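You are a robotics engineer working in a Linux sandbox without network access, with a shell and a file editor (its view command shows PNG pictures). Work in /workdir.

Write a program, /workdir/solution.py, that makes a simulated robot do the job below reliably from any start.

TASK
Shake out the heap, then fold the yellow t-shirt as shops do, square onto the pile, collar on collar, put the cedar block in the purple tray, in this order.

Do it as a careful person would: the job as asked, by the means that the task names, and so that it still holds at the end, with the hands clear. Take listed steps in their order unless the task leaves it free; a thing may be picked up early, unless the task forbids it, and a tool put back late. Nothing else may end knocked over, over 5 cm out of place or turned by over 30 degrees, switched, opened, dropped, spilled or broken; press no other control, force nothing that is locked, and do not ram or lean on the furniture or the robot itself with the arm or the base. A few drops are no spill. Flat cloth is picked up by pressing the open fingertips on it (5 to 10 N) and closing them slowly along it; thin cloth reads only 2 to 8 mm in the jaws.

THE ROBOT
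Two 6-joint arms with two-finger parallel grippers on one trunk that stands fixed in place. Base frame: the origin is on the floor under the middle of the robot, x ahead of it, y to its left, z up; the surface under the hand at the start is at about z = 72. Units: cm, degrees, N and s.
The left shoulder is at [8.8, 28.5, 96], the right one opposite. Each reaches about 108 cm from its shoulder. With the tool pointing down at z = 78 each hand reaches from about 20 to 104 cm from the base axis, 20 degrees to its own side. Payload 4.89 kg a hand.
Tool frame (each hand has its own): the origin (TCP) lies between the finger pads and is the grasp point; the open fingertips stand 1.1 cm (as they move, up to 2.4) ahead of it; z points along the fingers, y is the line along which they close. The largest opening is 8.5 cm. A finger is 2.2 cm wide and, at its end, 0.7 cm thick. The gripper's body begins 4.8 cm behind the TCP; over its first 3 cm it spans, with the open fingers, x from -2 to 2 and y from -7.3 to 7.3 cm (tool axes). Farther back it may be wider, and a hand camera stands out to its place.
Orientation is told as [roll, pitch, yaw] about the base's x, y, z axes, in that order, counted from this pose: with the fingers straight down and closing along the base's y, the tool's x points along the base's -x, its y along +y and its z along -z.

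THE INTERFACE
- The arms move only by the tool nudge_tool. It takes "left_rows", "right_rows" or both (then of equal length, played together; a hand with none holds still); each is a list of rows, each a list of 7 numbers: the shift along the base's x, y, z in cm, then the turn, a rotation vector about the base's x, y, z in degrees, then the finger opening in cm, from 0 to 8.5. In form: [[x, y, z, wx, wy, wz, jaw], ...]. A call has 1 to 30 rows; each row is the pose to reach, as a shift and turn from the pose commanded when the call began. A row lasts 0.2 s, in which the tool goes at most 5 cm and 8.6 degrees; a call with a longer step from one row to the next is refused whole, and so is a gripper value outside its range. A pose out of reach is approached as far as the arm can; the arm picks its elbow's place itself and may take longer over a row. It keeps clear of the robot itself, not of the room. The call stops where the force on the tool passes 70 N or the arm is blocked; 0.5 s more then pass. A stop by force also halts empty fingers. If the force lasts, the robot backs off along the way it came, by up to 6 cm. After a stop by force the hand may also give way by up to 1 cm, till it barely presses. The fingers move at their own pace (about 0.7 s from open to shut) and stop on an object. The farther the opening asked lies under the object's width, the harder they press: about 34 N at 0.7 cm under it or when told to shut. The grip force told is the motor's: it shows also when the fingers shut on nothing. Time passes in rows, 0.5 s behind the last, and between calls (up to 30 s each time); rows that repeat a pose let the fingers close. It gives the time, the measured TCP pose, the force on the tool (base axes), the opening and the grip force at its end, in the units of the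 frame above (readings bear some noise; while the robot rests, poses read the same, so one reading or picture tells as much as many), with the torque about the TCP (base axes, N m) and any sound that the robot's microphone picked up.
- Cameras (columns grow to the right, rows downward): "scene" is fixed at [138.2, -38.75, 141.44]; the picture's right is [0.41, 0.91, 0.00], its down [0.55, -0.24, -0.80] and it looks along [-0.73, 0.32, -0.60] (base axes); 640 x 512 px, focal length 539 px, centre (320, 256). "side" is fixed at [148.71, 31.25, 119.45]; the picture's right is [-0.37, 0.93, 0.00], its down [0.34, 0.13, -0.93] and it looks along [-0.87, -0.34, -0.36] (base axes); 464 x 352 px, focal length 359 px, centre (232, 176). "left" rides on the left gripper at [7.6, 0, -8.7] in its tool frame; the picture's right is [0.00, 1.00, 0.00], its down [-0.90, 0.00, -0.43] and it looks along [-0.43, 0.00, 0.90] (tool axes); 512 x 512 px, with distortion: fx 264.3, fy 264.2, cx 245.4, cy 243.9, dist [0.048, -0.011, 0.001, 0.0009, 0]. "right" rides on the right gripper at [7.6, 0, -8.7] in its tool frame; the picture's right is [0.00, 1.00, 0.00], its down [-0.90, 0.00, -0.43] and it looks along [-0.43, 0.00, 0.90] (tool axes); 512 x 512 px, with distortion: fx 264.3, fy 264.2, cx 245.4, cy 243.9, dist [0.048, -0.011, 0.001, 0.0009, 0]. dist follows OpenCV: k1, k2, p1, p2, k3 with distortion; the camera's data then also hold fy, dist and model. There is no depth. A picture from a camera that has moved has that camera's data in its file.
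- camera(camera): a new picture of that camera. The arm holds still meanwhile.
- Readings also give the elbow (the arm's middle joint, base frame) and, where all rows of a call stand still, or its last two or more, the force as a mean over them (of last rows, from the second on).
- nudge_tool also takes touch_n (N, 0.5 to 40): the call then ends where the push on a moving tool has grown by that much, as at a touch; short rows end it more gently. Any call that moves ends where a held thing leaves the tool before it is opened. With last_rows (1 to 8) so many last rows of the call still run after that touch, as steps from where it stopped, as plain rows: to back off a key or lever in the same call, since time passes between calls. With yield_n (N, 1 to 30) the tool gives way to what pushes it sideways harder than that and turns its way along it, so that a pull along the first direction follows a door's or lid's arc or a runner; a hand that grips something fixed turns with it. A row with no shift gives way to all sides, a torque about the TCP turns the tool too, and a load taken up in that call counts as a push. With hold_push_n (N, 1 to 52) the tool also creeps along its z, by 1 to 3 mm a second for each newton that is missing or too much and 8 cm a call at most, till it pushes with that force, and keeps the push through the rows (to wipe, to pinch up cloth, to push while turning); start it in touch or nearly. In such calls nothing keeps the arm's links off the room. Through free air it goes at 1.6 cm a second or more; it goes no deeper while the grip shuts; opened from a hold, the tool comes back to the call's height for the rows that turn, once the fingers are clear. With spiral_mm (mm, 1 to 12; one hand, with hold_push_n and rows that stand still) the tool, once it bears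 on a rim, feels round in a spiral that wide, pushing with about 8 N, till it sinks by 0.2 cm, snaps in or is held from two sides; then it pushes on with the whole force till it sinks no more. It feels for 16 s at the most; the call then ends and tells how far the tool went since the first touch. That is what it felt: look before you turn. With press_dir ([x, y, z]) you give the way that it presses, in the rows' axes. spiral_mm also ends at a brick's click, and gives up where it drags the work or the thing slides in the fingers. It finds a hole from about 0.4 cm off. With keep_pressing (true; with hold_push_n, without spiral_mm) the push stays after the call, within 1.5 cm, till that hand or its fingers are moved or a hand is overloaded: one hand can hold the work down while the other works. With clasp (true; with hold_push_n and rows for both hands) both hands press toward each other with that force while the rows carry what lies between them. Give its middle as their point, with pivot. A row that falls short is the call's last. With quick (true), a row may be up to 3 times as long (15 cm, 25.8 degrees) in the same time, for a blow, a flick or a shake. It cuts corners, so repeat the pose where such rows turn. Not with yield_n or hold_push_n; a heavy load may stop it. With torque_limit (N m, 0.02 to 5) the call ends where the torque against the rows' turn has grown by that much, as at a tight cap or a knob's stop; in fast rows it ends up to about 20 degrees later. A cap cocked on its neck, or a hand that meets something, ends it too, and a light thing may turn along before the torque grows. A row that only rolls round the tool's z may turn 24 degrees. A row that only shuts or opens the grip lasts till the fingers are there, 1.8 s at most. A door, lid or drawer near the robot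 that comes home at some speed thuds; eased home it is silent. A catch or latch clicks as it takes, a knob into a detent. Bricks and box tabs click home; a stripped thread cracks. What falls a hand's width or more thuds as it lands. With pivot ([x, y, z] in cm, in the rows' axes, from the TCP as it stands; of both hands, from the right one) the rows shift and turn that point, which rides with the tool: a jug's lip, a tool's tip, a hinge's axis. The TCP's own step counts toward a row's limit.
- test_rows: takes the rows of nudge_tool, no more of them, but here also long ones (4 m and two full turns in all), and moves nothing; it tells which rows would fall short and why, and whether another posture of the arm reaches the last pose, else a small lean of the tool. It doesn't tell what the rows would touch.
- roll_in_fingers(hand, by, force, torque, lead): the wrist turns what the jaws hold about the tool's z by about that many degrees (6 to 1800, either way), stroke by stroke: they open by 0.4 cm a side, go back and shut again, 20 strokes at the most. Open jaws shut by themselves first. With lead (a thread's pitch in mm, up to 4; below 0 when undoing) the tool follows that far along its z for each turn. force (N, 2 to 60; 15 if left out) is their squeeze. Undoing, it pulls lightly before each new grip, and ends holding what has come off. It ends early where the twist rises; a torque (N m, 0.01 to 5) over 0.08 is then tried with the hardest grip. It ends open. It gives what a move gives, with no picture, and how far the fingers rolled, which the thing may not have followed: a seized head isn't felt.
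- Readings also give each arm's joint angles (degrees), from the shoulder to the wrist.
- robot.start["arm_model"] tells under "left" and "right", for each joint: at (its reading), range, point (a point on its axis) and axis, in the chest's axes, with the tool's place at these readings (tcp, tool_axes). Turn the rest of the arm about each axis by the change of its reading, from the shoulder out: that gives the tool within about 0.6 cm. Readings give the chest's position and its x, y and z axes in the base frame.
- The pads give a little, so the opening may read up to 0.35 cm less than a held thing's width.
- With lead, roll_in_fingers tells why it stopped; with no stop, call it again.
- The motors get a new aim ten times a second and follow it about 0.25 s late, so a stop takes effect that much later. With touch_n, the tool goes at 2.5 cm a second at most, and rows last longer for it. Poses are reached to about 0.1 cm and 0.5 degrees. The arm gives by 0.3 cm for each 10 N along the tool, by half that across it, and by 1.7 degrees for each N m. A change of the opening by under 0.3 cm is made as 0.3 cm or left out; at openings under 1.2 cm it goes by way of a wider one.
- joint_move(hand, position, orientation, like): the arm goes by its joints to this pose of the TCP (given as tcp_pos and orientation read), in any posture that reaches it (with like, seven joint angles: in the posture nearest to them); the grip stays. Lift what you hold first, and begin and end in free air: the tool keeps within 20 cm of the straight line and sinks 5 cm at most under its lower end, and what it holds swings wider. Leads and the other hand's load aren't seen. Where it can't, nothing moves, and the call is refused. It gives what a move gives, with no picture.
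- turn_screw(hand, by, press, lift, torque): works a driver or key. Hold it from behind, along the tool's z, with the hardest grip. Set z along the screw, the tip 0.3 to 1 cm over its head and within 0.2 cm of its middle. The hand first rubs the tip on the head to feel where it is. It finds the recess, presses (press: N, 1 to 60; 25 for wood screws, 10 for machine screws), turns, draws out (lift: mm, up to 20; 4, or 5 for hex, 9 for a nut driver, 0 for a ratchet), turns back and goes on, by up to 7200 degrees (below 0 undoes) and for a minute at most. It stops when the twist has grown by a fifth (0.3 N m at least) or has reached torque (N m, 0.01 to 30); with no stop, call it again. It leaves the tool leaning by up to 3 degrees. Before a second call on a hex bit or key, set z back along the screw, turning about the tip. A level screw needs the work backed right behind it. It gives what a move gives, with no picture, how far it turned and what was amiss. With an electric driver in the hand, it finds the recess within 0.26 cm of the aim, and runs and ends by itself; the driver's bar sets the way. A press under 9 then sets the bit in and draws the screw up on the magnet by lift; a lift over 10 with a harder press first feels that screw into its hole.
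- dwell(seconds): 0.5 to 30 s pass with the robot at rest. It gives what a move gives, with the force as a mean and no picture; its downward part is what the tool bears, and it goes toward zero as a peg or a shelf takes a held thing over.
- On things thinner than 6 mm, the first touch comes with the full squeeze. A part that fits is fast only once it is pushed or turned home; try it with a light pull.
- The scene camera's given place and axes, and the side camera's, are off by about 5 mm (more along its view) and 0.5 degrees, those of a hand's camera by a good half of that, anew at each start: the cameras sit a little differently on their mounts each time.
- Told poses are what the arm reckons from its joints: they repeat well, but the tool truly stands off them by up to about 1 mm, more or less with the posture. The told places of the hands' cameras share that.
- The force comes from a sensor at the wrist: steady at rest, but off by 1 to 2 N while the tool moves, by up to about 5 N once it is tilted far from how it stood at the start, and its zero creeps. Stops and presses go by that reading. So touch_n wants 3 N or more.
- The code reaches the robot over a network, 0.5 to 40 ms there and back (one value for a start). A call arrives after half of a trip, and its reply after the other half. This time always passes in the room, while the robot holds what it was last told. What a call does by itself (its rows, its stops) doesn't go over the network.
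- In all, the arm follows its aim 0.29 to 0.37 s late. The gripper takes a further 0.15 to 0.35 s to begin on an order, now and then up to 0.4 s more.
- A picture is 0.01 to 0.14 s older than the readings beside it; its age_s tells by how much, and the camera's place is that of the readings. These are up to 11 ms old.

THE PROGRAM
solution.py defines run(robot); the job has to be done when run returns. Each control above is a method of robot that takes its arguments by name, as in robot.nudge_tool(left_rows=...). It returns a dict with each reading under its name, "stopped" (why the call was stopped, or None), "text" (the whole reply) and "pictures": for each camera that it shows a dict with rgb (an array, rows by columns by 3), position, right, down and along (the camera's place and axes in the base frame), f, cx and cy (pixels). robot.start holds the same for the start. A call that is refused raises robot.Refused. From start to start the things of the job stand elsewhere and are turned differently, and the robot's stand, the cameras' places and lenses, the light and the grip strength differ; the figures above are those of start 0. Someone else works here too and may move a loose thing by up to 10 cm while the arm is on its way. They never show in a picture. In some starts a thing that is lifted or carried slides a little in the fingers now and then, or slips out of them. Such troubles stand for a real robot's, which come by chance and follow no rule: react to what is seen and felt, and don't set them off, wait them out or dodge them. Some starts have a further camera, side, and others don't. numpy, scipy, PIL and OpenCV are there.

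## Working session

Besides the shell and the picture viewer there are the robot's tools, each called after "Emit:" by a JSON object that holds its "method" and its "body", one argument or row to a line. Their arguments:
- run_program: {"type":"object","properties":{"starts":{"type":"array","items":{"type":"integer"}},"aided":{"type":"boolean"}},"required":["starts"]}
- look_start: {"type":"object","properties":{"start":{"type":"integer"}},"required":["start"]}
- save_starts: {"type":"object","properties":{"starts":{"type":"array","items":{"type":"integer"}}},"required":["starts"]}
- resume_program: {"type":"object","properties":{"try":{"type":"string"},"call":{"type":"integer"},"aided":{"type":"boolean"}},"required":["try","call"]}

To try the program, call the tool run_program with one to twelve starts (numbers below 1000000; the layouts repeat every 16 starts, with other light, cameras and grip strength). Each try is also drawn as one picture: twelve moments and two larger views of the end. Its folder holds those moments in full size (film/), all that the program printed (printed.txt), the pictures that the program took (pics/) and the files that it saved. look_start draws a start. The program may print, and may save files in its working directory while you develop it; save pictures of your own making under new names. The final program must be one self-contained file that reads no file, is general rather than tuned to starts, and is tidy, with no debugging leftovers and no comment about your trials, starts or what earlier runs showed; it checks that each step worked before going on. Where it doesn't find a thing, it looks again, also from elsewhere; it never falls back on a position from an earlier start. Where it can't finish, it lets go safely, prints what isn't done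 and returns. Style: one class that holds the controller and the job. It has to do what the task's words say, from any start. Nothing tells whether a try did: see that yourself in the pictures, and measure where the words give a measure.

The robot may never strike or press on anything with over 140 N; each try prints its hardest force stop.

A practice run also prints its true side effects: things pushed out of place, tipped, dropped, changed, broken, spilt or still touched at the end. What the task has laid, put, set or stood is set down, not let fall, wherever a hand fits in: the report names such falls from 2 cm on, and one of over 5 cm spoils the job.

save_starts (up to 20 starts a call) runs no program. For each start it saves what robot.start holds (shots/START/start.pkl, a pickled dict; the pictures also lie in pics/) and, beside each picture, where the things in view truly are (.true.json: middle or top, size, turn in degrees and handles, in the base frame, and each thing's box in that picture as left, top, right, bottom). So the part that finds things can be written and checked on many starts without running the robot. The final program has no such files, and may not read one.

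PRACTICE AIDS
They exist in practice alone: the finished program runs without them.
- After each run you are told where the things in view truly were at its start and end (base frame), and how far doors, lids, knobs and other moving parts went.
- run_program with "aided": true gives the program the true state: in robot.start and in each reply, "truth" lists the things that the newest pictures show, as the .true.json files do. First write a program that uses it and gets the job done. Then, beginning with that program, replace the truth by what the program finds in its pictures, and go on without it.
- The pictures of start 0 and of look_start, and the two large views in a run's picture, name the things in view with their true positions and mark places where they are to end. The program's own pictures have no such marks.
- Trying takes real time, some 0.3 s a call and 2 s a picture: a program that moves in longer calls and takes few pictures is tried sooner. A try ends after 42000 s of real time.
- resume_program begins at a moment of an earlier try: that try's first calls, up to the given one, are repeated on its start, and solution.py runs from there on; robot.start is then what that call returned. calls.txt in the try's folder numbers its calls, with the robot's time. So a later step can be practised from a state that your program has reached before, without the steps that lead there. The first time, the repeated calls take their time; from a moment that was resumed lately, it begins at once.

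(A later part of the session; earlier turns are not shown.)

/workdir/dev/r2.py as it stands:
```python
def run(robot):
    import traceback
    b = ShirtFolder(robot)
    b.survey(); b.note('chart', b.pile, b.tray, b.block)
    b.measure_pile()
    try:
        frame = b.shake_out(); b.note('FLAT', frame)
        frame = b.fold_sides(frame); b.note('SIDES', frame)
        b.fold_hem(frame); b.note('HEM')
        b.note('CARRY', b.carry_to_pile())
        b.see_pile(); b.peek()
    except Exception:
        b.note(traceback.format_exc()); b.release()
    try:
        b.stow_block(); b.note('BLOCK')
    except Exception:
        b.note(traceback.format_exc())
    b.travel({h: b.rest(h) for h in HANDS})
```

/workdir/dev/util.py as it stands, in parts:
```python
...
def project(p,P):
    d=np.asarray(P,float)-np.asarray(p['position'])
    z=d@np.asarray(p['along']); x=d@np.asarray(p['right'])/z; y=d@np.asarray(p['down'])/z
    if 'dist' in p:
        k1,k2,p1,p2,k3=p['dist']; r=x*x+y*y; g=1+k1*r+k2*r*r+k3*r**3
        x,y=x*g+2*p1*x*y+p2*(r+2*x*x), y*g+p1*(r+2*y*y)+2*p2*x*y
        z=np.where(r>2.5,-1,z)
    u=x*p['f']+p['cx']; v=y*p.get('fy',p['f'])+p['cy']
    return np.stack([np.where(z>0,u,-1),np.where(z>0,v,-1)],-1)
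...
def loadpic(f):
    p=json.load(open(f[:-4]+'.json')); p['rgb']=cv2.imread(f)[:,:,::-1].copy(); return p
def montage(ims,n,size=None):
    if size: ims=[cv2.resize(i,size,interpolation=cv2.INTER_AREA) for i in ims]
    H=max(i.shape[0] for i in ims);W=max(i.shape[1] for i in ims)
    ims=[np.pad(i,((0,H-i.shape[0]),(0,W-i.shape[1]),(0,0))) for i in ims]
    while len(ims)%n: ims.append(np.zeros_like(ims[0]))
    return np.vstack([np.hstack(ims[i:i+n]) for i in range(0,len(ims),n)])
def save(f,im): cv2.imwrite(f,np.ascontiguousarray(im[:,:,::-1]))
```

View /workdir/dev/o.png

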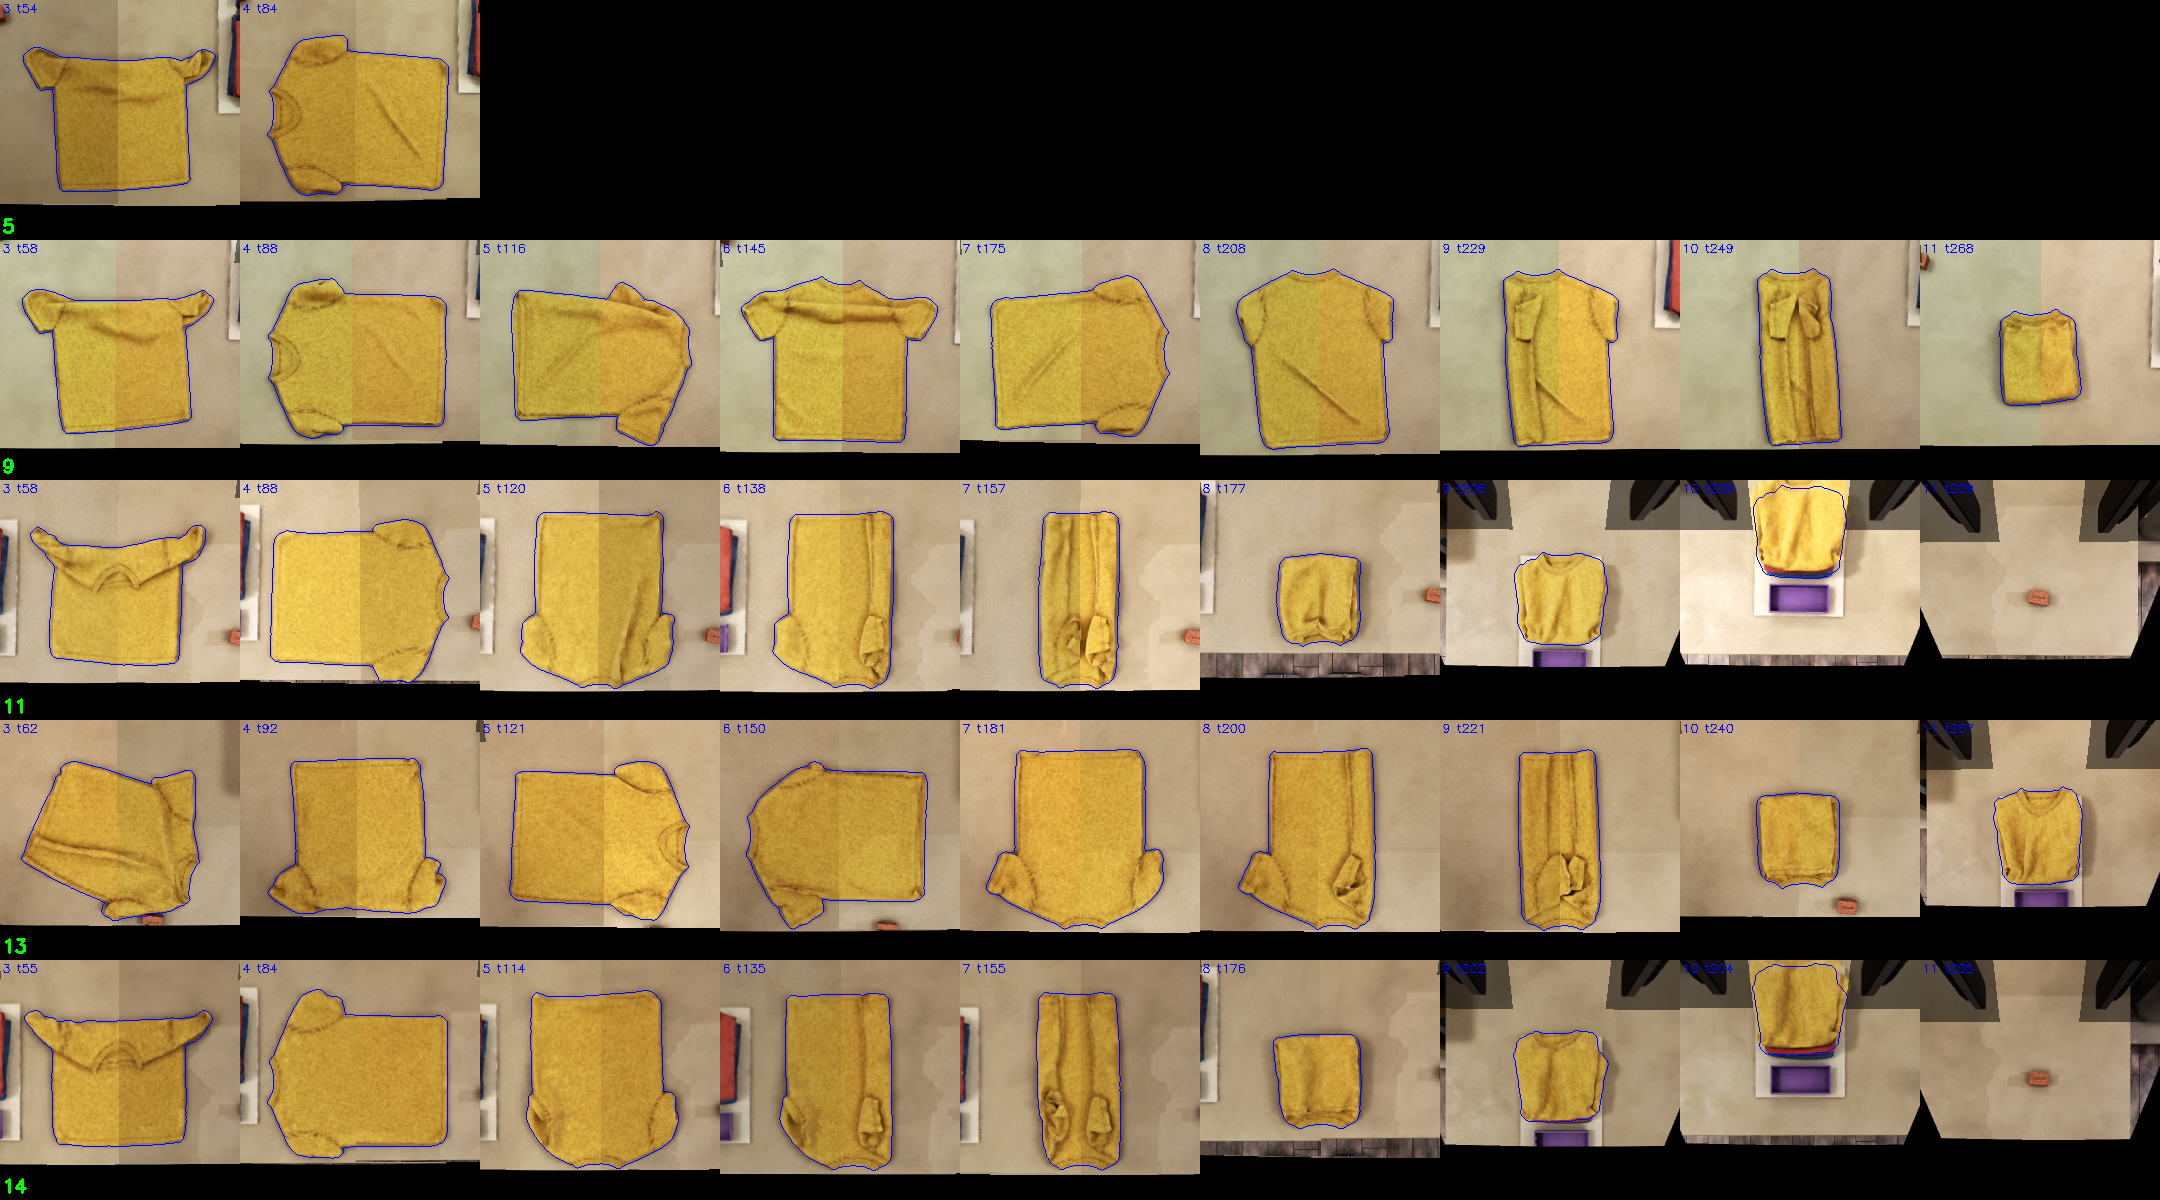

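```bash
cd /workdir && ls runs/012_start0/pics | grep png | tr '\n' ' '; echo; ls runs/012_start14/pics | grep png | tr '\n' ' '; echo; ls runs/012_start1/pics | grep png | tr '\n' ' '; echo; grep -A14 'HEM' runs/012_start0/log.txt | cut -c1-250;  grep -B8 -A12 'HEM' runs/012_start14/log.txt | cut -c1-250; grep -A22 'HEM' runs/012_start9/log.txt | cut -c1-250
```

```text
000_left.png 000_right.png 000_scene.png 000_side.png 002_left.png 003_right.png 005_left.png 006_right.png 009_right.png 011_left.png 022_left.png 023_right.png 032_side.png 037_left.png 038_right.png 048_side.png 054_left.png 055_right.png 064_side.png 070_left.png 071_right.png 073_left.png 074_right.png 076_left.png 077_right.png 084_side.png 087_left.png 088_right.png 091_left.png 092_right.png 094_left.png 095_right.png 102_side.png 106_left.png 107_right.png 109_left.png 110_right.png 112_left.png 113_right.png 121_side.png 124_left.png 125_right.png 131_side.png 134_side.png 136_side.png 140_right.png 141_side.png 143_right.png 145_left.png 155_right.png 158_left.png 168_right.png 170_right.png 
000_left.png 000_right.png 000_scene.png 000_side.png 002_left.png 003_right.png 005_left.png 006_right.png 009_left.png 011_right.png 022_left.png 023_right.png 032_scene.png 037_left.png 038_right.png 048_scene.png 054_left.png 055_right.png 064_scene.png 069_left.png 070_right.png 072_left.png 073_right.png 075_left.png 076_right.png 083_scene.png 086_left.png 087_right.png 089_left.png 090_right.png 093_left.png 094_right.png 096_left.png 097_right.png 103_scene.png 106_left.png 107_right.png 109_left.png 110_right.png 113_left.png 114_right.png 116_left.png 117_right.png 123_scene.png 126_left.png 127_right.png 133_scene.png 135_scene.png 137_scene.png 140_left.png 141_scene.png 143_left.png 145_right.png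 155_left.png 157_left.png 168_left.png 170_left.png 
000_left.png 000_right.png 000_scene.png 000_side.png 002_left.png 003_right.png 005_left.png 006_right.png 009_left.png 011_right.png 023_left.png 024_right.png 033_scene.png 038_left.png 039_right.png 049_scene.png 055_left.png 056_right.png 058_left.png 059_right.png 068_scene.png 073_left.png 074_right.png 076_left.png 077_right.png 079_left.png 080_right.png 087_scene.png 090_left.png 091_right.png 093_left.png 094_right.png 097_left.png 098_right.png 100_left.png 101_right.png 107_scene.png 110_left.png 111_right.png 113_left.png 114_right.png 116_left.png 117_right.png 120_left.png 121_right.png 127_scene.png 130_left.png 131_right.png 137_scene.png 139_scene.png 141_scene.png 144_left.png 145_scene.png 147_left.png 149_right.png 159_left.png 161_left.png 
[ 1846 176.1] HEM
[ 1846 176.1] package [71.4, 0.8, 0.1] [22.8, 20.0] 0.07
[ 1846 176.1] short [0.0, 0.0] spots [6.4, 7.0] [7.1, -6.5]
[ 1846 176.1] margin 3.91
[ 1884 182.2]   down | [ 79.3 9.4 72.4 -44.8 4.5 4.5] F [-0.5, 0.1, 6.2] T [1.0, 12.0] w 4.44 j -32 -32 | [ 80.4 -7.1 72.2 -135.  4.6 -4.7] F [-4.2, -2.5, 18.7] T [20.0, 33.0] w 4.68 j 149 -149
[ 1973 184.6]   pinched | [ 77.9 8.1 72.6 -44.7 4.2 4.5] F [2.6, 1.3, 9.2] T [-11.0, 11.0] w 0.36 j -31 -31 | [ 79.2 -5.7 72.4 -135.  4. -4.3] F [0.9, -3.8, 14.8] T [13.0, 15.0] w 0.4 j 150 -150
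[ 2057 187.4]   hung | [ 64.7 7.8 97.4 -89.7 0.3 24.6] F [0.5, 0.2, 0.8] T [1.0, 9.0] w 0.36 j -80 -80 | [ 65.7 -5.6 96.6 -90.1 0.2 -24.9] F [-1.2, -0.6, 0.1] T [12.0, -13.0] w 0.36 j 102 -102
[ 2121 190.8]   over | [ 79.8 -33.2 96.4 -87.8 -20.9 35. ] F [0.9, 2.0, 1.0] T [-14.0, 23.0] w 0.36 j -48 -48 | [ 80.6 -46.6 95.6 -88. 1.1 -24.6] F [-1.1, -0.3, 0.2] T [8.0, -12.0] w 0.36 j 64 -64
[ 2207 194.9]   laid | [ 60.7 -34. 78.3 -132.8 -25.6 23.8] F [2.4, 2.4, 2.4] T [-16.0, 38.0] w 0.32 j -87 -87 | [ 60.6 -47.4 77.6 -43.1 -23.7 -25.7] F [-0.4, 0.1, 4.4] T [-1.0, -25.0] w 0.36 j 7 -7
[ 2236 197.0] CARRY True
[ 2241 201.5] snap 9 [69.2, -40.5] 393
[ 2241 201.5] on pile [-1.4, -0.2] -0.82 [21.7, 19.6] 0.08
[ 2245 203.9] snap 10 [69.2, -40.5] 393
[ 2245 203.9] found [84.2, -40.1] 90.0 14.75 7.0
[ 2248 207.2] snap 11 [69.2, -40.5] 393
[ 1506 155.2] snap 7 [72.3, -1.0] 814
[ 1506 155.2] side [93.0, -0.4, -178.1] [9.3, 9.4, 9.7, 9.7, 10.0, 10.1, 10.1, 10.2, 10.2, 10.2, 10.0, 10.1, 10.1, 10.2, 10.2, 10.3, 10.1, 10.1, 9.9, 9.4, 9.3, 9.3, 9.4, 9.2, 8.9]
[ 1506 155.2] SIDES [93.0, -0.4, -178.1]
[ 1506 155.2] plans [-12.4, 2.3]
[ 1531 160.1]   down | [ 91.7 8.1 72.1 -23.2 0.6 3.3] F [-0.6, 0.5, 5.4] T [-7.0, 12.0] w 4.0 j -11 -11 | [91.7 -9.1 72.3 22. 1.1 -3.6] F [-0.8, -1.1, 4.5] T [17.0, 0.0] w 4.04 j -11 11
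[ 1589 162.9]   pinched | [ 90.9 6.6 72.2 -23.1 0.6 3.5] F [1.5, 0.1, 6.1] T [-7.0, 0.0] w 0.36 j -10 -10 | [91.2 -7.5 72.4 22.2 1.2 -3.2] F [0.6, -1.3, 7.1] T [2.0, -5.0] w 0.33 j -10 10
[ 1693 168.4]   folded | [ 54.5 5.3 73.9 -153.8 -15.5 31.4] F [-0.6, -0.7, 0.2] T [9.0, -7.0] w 0.33 j -136 -135 | [ 54.9 -8.6 74.1 161.4 -11.4 -33.2] F [-1.3, 0.0, 1.6] T [-11.0, -11.0] w 0.29 j -150 150
[ 1735 175.7] snap 8 [62.0, -1.4] 433
[ 1735 175.7] HEM
[ 1735 175.7] package [61.5, -1.3, 3.4] [23.1, 20.8] 0.1
[ 1735 175.7] short [0.0, 0.0] spots [8.6, 8.1] [7.9, -7.8]
[ 1735 175.7] margin 6.21
[ 1774 182.0]   down | [ 71.2 9. 72.5 138. 4.1 4.8] F [-1.4, -0.4, 10.9] T [-8.0, 10.0] w 4.56 j 152 153 | [ 71.6 -10.2 72.6 48.4 4.8 -4.4] F [-0.9, -1.5, 8.9] T [24.0, 12.0] w 4.49 j -35 35
[ 1858 184.5]   pinched | [ 69.9 7.6 72.6 138.1 3.6 4.8] F [2.0, 0.5, 9.4] T [-2.0, -3.0] w 0.64 j 154 154 | [70.3 -8.8 72.7 48.3 4.5 -4. ] F [1.3, -3.2, 10.7] T [21.0, 12.0] w 0.44 j -34 34
[ 1931 187.2]   hung | [56.7 6.6 99.1 93. -1.3 24.7] F [-0.8, -0.3, -0.7] T [1.0, -10.0] w 0.29 j 106 107 | [ 56.9 -9.5 99.2 93.3 1.5 -24.7] F [-1.2, -1.0, -0.1] T [10.0, -12.0] w 0.4 j -84 84
[ 2018 191.2]   over | [90.3 44.8 97.9 91.6 -0.6 24.5] F [-0.6, -1.0, -0.3] T [13.0, -8.0] w 0.29 j 72 72 | [ 90.8 28.7 98.2 91.6 -50.1 -42.6] F [-4.7, 1.9, 0.7] T [-21.0, -13.0] w 0.4 j -55 55
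[ 2118 195.4]   laid | [ 68.7 44. 78.2 46.6 -25.5 23.8] F [0.4, -0.4, 0.0] T [1.0, -2.0] w 0.29 j 22 22 | [ 69.9 28. 78.4 136.6 -24.2 -25.4] F [0.4, 1.5, 2.6] T [-19.0, -6.0] w 0.4 j -97 97
[ 2149 197.6] CARRY True
[ 2154 202.1] snap 9 [78.3, 35.9] 425
[ 2154 202.1] on pile [0.8, -0.7] 1.44 [22.0, 22.6] 0.15
[ 2158 203.8] snap 10 [78.3, 35.9] 425
[ 2716 267.8] HEM
[ 2716 267.8] package [71.3, -0.2, 3.1] [22.6, 19.2] 0.08
[ 2716 267.8] short [-5.1, 2.5] spots [7.5, 6.7] [6.9, -6.4]
[ 2716 267.8] margin 3.09
[ 2735 273.8]   down | [ 79.9 8.6 72.4 -42. 4.2 4.7] F [-1.1, 0.7, 7.5] T [-16.0, 7.0] w 4.57 j -29 -29 | [ 80.2 -7.9 72.4 -131.9 4.6 -4. ] F [-0.6, -0.7, 7.4] T [3.0, 17.0] w 4.54 j 145 -145
[ 2772 276.3]   pinched | [ 78.7 7.2 72.6 -41.9 3.5 4.3] F [2.7, 1.4, 10.6] T [-6.0, 6.0] w 0.0 j -28 -28 | [ 79. -6.5 72.5 -131.9 4.3 -4. ] F [1.0, -1.8, 11.6] T [-7.0, 8.0] w 0.29 j 146 -147
[ 2794 278.4] CARRY False
[ 2799 283.4] snap 12 [70.9, -0.1] 398
[ 2799 283.4] on pile [9.6, -40.5] 2.29 [22.6, 19.2] 0.08
[ 2801 284.8] snap 13 [70.9, -0.1] 398
[ 2801 284.8] found [98.5, -40.4] 88.7 14.79 7.3
[ 2805 287.9] snap 14 [70.9, -0.1] 398
[ 2805 287.9] found [95.7, 30.3] 71.56 5.06 3.72
[ 2810 293.2]   gripped | [ 95.7 30.3 72.4 -18.1 -0.3 -0.2] F [0.3, 0.3, -1.0] T [-5.0, 3.0] w 4.79 j -19 -19 | [ 50. -32. 101.9 -0.1 -0.1 0. ] F [-0.2, 0.3, -0.1] T [-1.0, -4.0] w 4.03 j -4 4
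[ 2826 296.7]   carried | [62. 0.1 73.5 0.1 0.1 0.1] F [-0.8, 0.4, -0.5] T [-3.0, -12.0] w 4.79 j 26 26 | [ 50. -32. 101.9 -0.1 -0.1 0. ] F [-0.5, 0.3, 0.1] T [-3.0, -7.0] w 4.03 j -4 4
[ 2841 298.1]   set | [62. 0.1 72.6 0.1 -0.1 -0.3] F [-0.9, 0.7, 0.4] T [-10.0, -13.0] w 4.79 j 26 26 | [ 50. -32. 101.9 -0.1 -0.1 0. ] F [-0.3, 0.4, -0.2] T [-5.0, -5.0] w 4.03 j -4 4
[ 2870 304.1] snap 15 [70.9, -0.1] 398
[ 2870 304.1] found [98.5, -40.4] 88.73 14.82 7.34
[ 2873 307.1] snap 16 [70.9, -0.1] 398
[ 2873 307.1] found [61.9, -0.1] 90.0 5.25 3.75
[ 2918 313.6]   gripped | [ 50. 32. 102. 0.1 -0.2 0.1] F [0.3, 0.1, -0.2] T [-3.0, 3.0] w 4.03 j -4 -4 | [61.9 -0.1 72.9 -0.3 -0.1 -0.1] F [-0.8, 0.3, 0.7] T [-3.0, -8.0] w 4.97 j 26 -26
[ 2977 318.5]   carried | [ 50. 31.9 102. 0.1 -0.2 0.1] F [0.0, 0.4, 0.2] T [-7.0, 1.0] w 4.03 j -4 -4 | [ 98.5 -40.4 76.5 -1.3 -1.9 -0.7] F [-0.5, 0.2, -0.4] T [5.0, -7.0] w 4.97 j -6 6
[ 3009 320.8]   set | [ 50. 32. 102. 0.1 -0.2 0.1] F [0.3, 0.4, 0.2] T [-7.0, 3.0] w 4.03 j -4 -4 | [ 98.5 -40.4 73.6 -1.3 -1.9 -0.7] F [-0.1, 1.0, 1.5] T [-4.0, -7.0] w 4.93 j -6 6
```

```bash
cd /workdir && cat > dev/crop.py <<'E'
import sys; sys.path.insert(0,'/workdir/dev')
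from util import *
# crop.py cols size run_start:pic@x,y,z,halfcm ...   crops round a 3D point (default: the yellow blob)
cols,size=int(sys.argv[1]),int(sys.argv[2]); ims=[]
for a in sys.argv[3:]:
    name,_,at=a.partition('@'); f=glob.glob(name)[0] if '/' in name else glob.glob('runs/%s_start%s/pics/%03d_*.png'%(*name.split(':')[:2],int(name.split(':')[2])))[0]
    p=loadpic(f); im=p['rgb']; c=im.astype(float)+4
    if at:
        v=[float(x) for x in at.split(',')]; u=project(p,v[:3]); h=v[3]*p['f']/((np.array(v[:3])-p['position'])@p['along'])
    else:
        m=((c[...,2]/c[...,1]<.5)&(c[...,1]/c[...,0]>.62)&(c[...,0]>80)).astype(np.uint8); m=cv2.morphologyEx(m,cv2.MORPH_OPEN,np.ones((5,5)))
        n,l,st,ce=cv2.connectedComponentsWithStats(m); k=1+np.argmax(st[1:,4]); u=st[k,:2]+st[k,2:4]/2; h=max(st[k,2:4])*.75
    s=size/2/h; M=np.array([[s,0,size/2-s*u[0]],[0,s,size/2-s*u[1]]]); o=cv2.warpAffine(im,M,(size,size),flags=cv2.INTER_CUBIC)
    cv2.putText(o,f.split('runs/')[-1].replace('/pics','').replace('.png',''),(4,14),0,.45,(0,255,0),1); ims.append(o)
save('/workdir/dev/o.png',montage(ims,cols))
E
python dev/crop.py 6 350 012:0:121@75,0,80,22 012:0:124 012:0:131@65,0,88,22 012:0:134@78,-40,88,22 012:0:136@67,-40,82,22 012:0:140  012:14:123@62,0,80,22 012:14:126 012:14:133@57,0,88,22 012:14:135@88,36,88,22 012:14:137@78,36,82,22 012:14:140 012:1:127@52,11,80,22 012:1:130 012:1:137@48,11,88,22 012:1:139@73,50,88,22 012:1:141@63,50,82,22 012:1:144 012:0:141@67,-40,78,16 012:14:141@78,36,78,16 012:1:145@63,50,78,16
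```

```text
(no output)
```

View /workdir/dev/o.png

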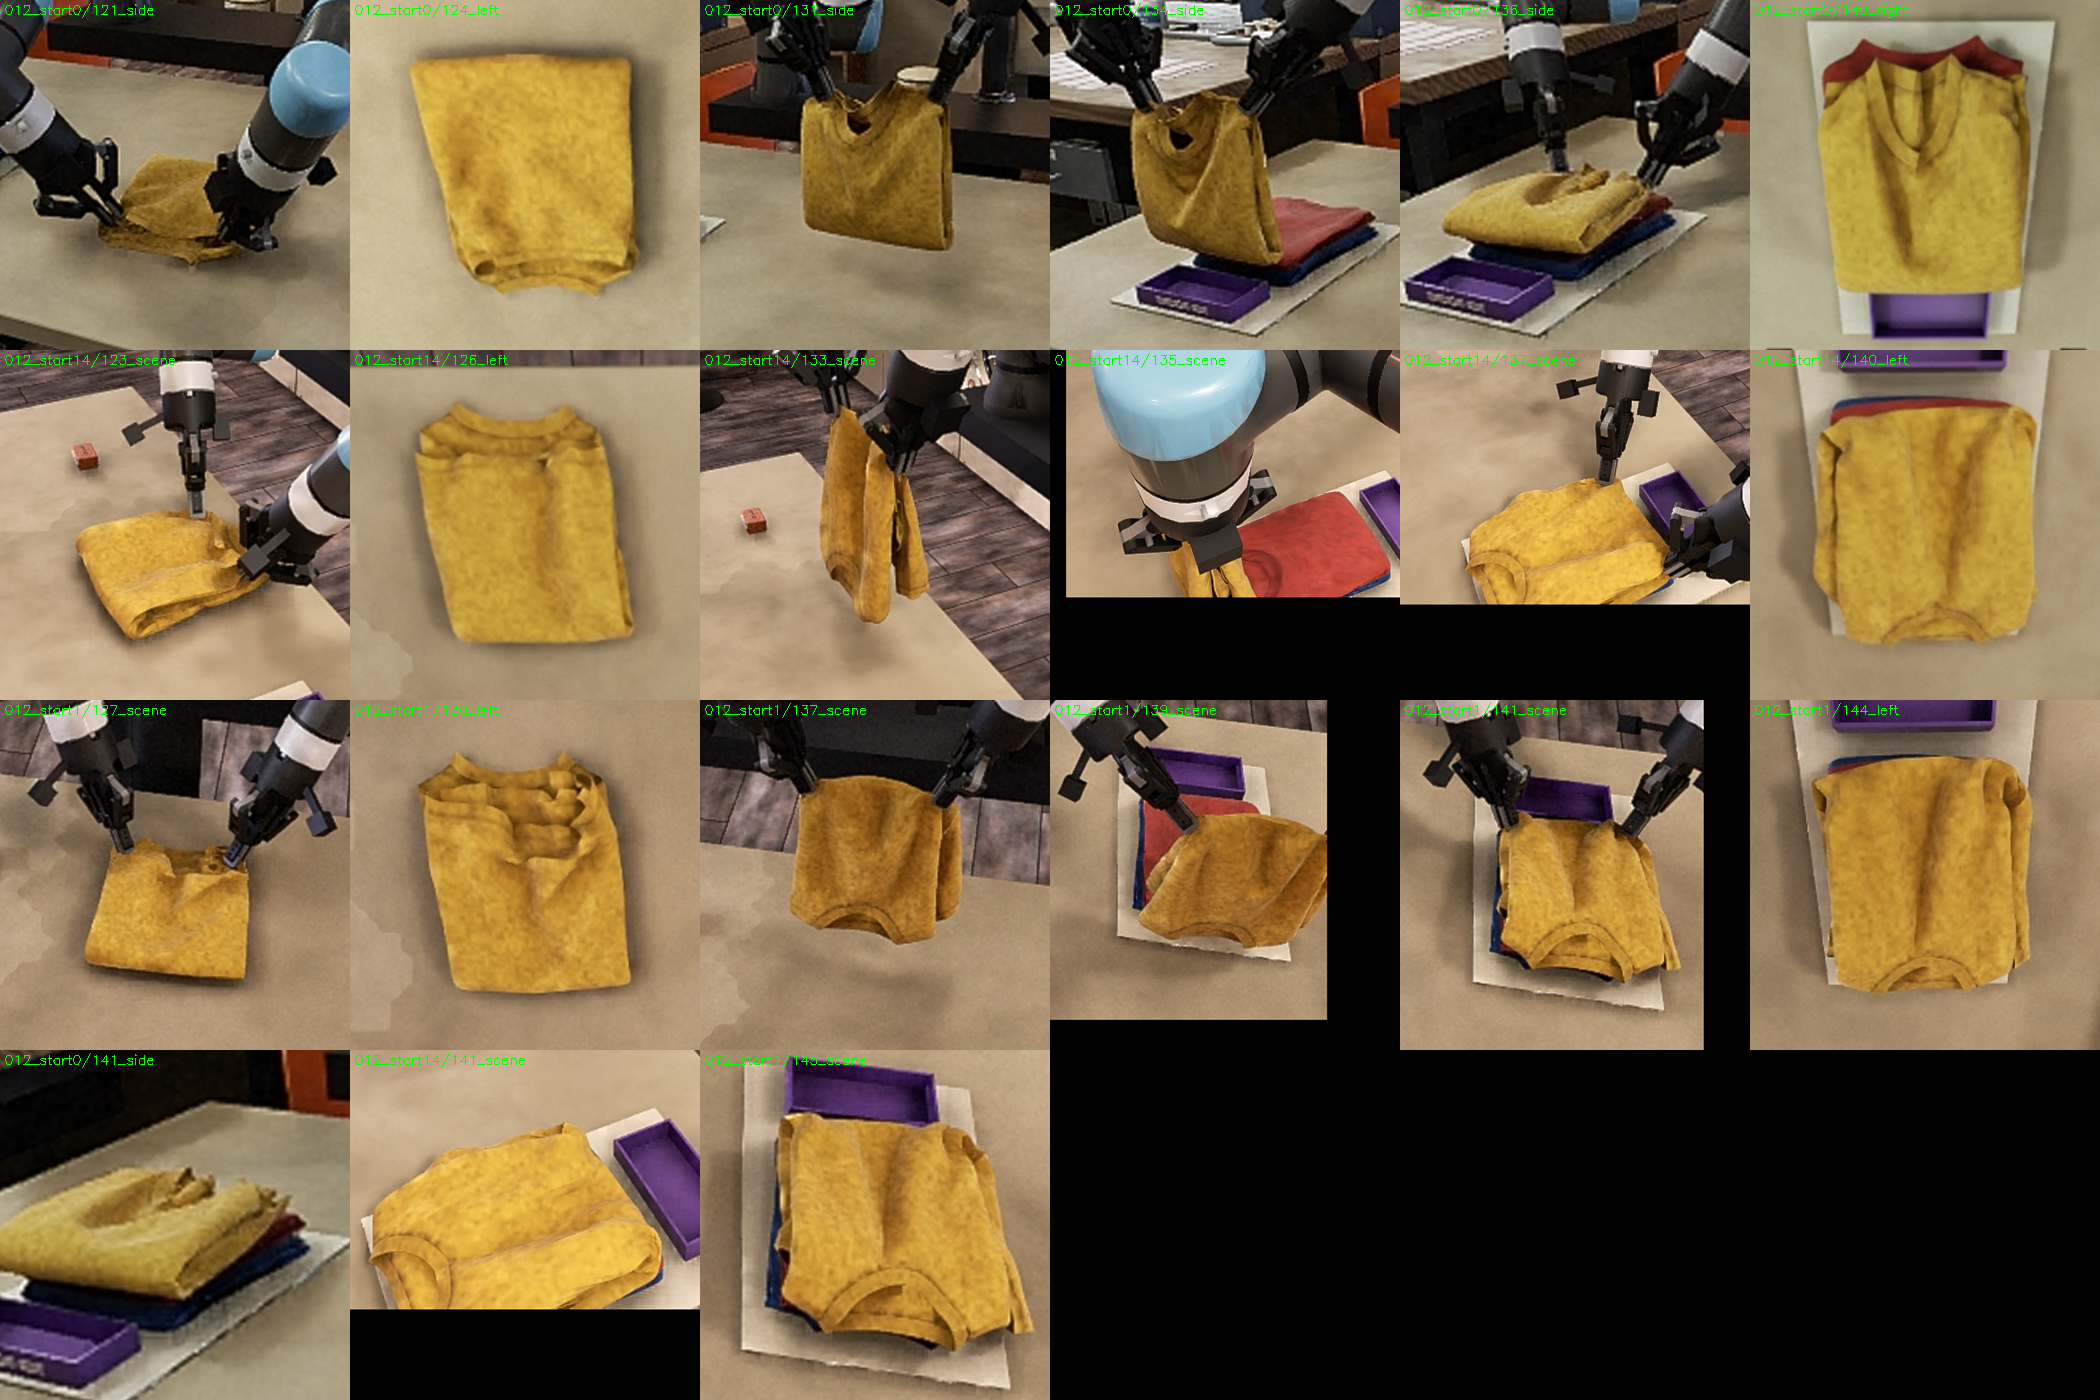

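```bash
cd /workdir; ls; ls dev runs; wc -l dev/main.py dev/dev.py dev/r2.py; cat dev/build.sh
```

```text
dev
pics
runs
shots
solution.py
start0
dev:
base.py
build.sh
core.py
crop.py
dev.py
e1.py
e2.py
e3.py
e4.py
e5.py
e6.py
e7.py
e8.py
e9.py
layouts.py
m0.png
m1.png
m2.png
m3.png
main.py
main_011.py
mock.py
o.png
r1.py
r2.py
show.py
snaps.py
t1.py
t2.py
t3.py
t4.py
t5.py
t6.py
t7.py
util.py

runs:
002_start0
003_start0
003_start2
003_start5
003_start8
004_start0
004_start2
004_start5
004_start8
005_start0
006_start0
007_start0
008_start0
009_start0
010_start0
010_start1
010_start10
010_start11
010_start13
010_start14
010_start2
010_start3
010_start4
010_start5
010_start6
010_start9
011_start0
011_start1
011_start14
011_start3
011_start5
011_start9
012_start0
012_start1
012_start11
012_start13
012_start14
012_start2
012_start3
012_start4
012_start5
012_start9
  978 dev/main.py
   26 dev/dev.py
   18 dev/r2.py
 1022 total
cd /workdir; cat dev/main.py dev/dev.py dev/$1.py > solution.py; python -m py_compile solution.py && rm -rf __pycache__; python -m pyflakes solution.py 2>/dev/null
```

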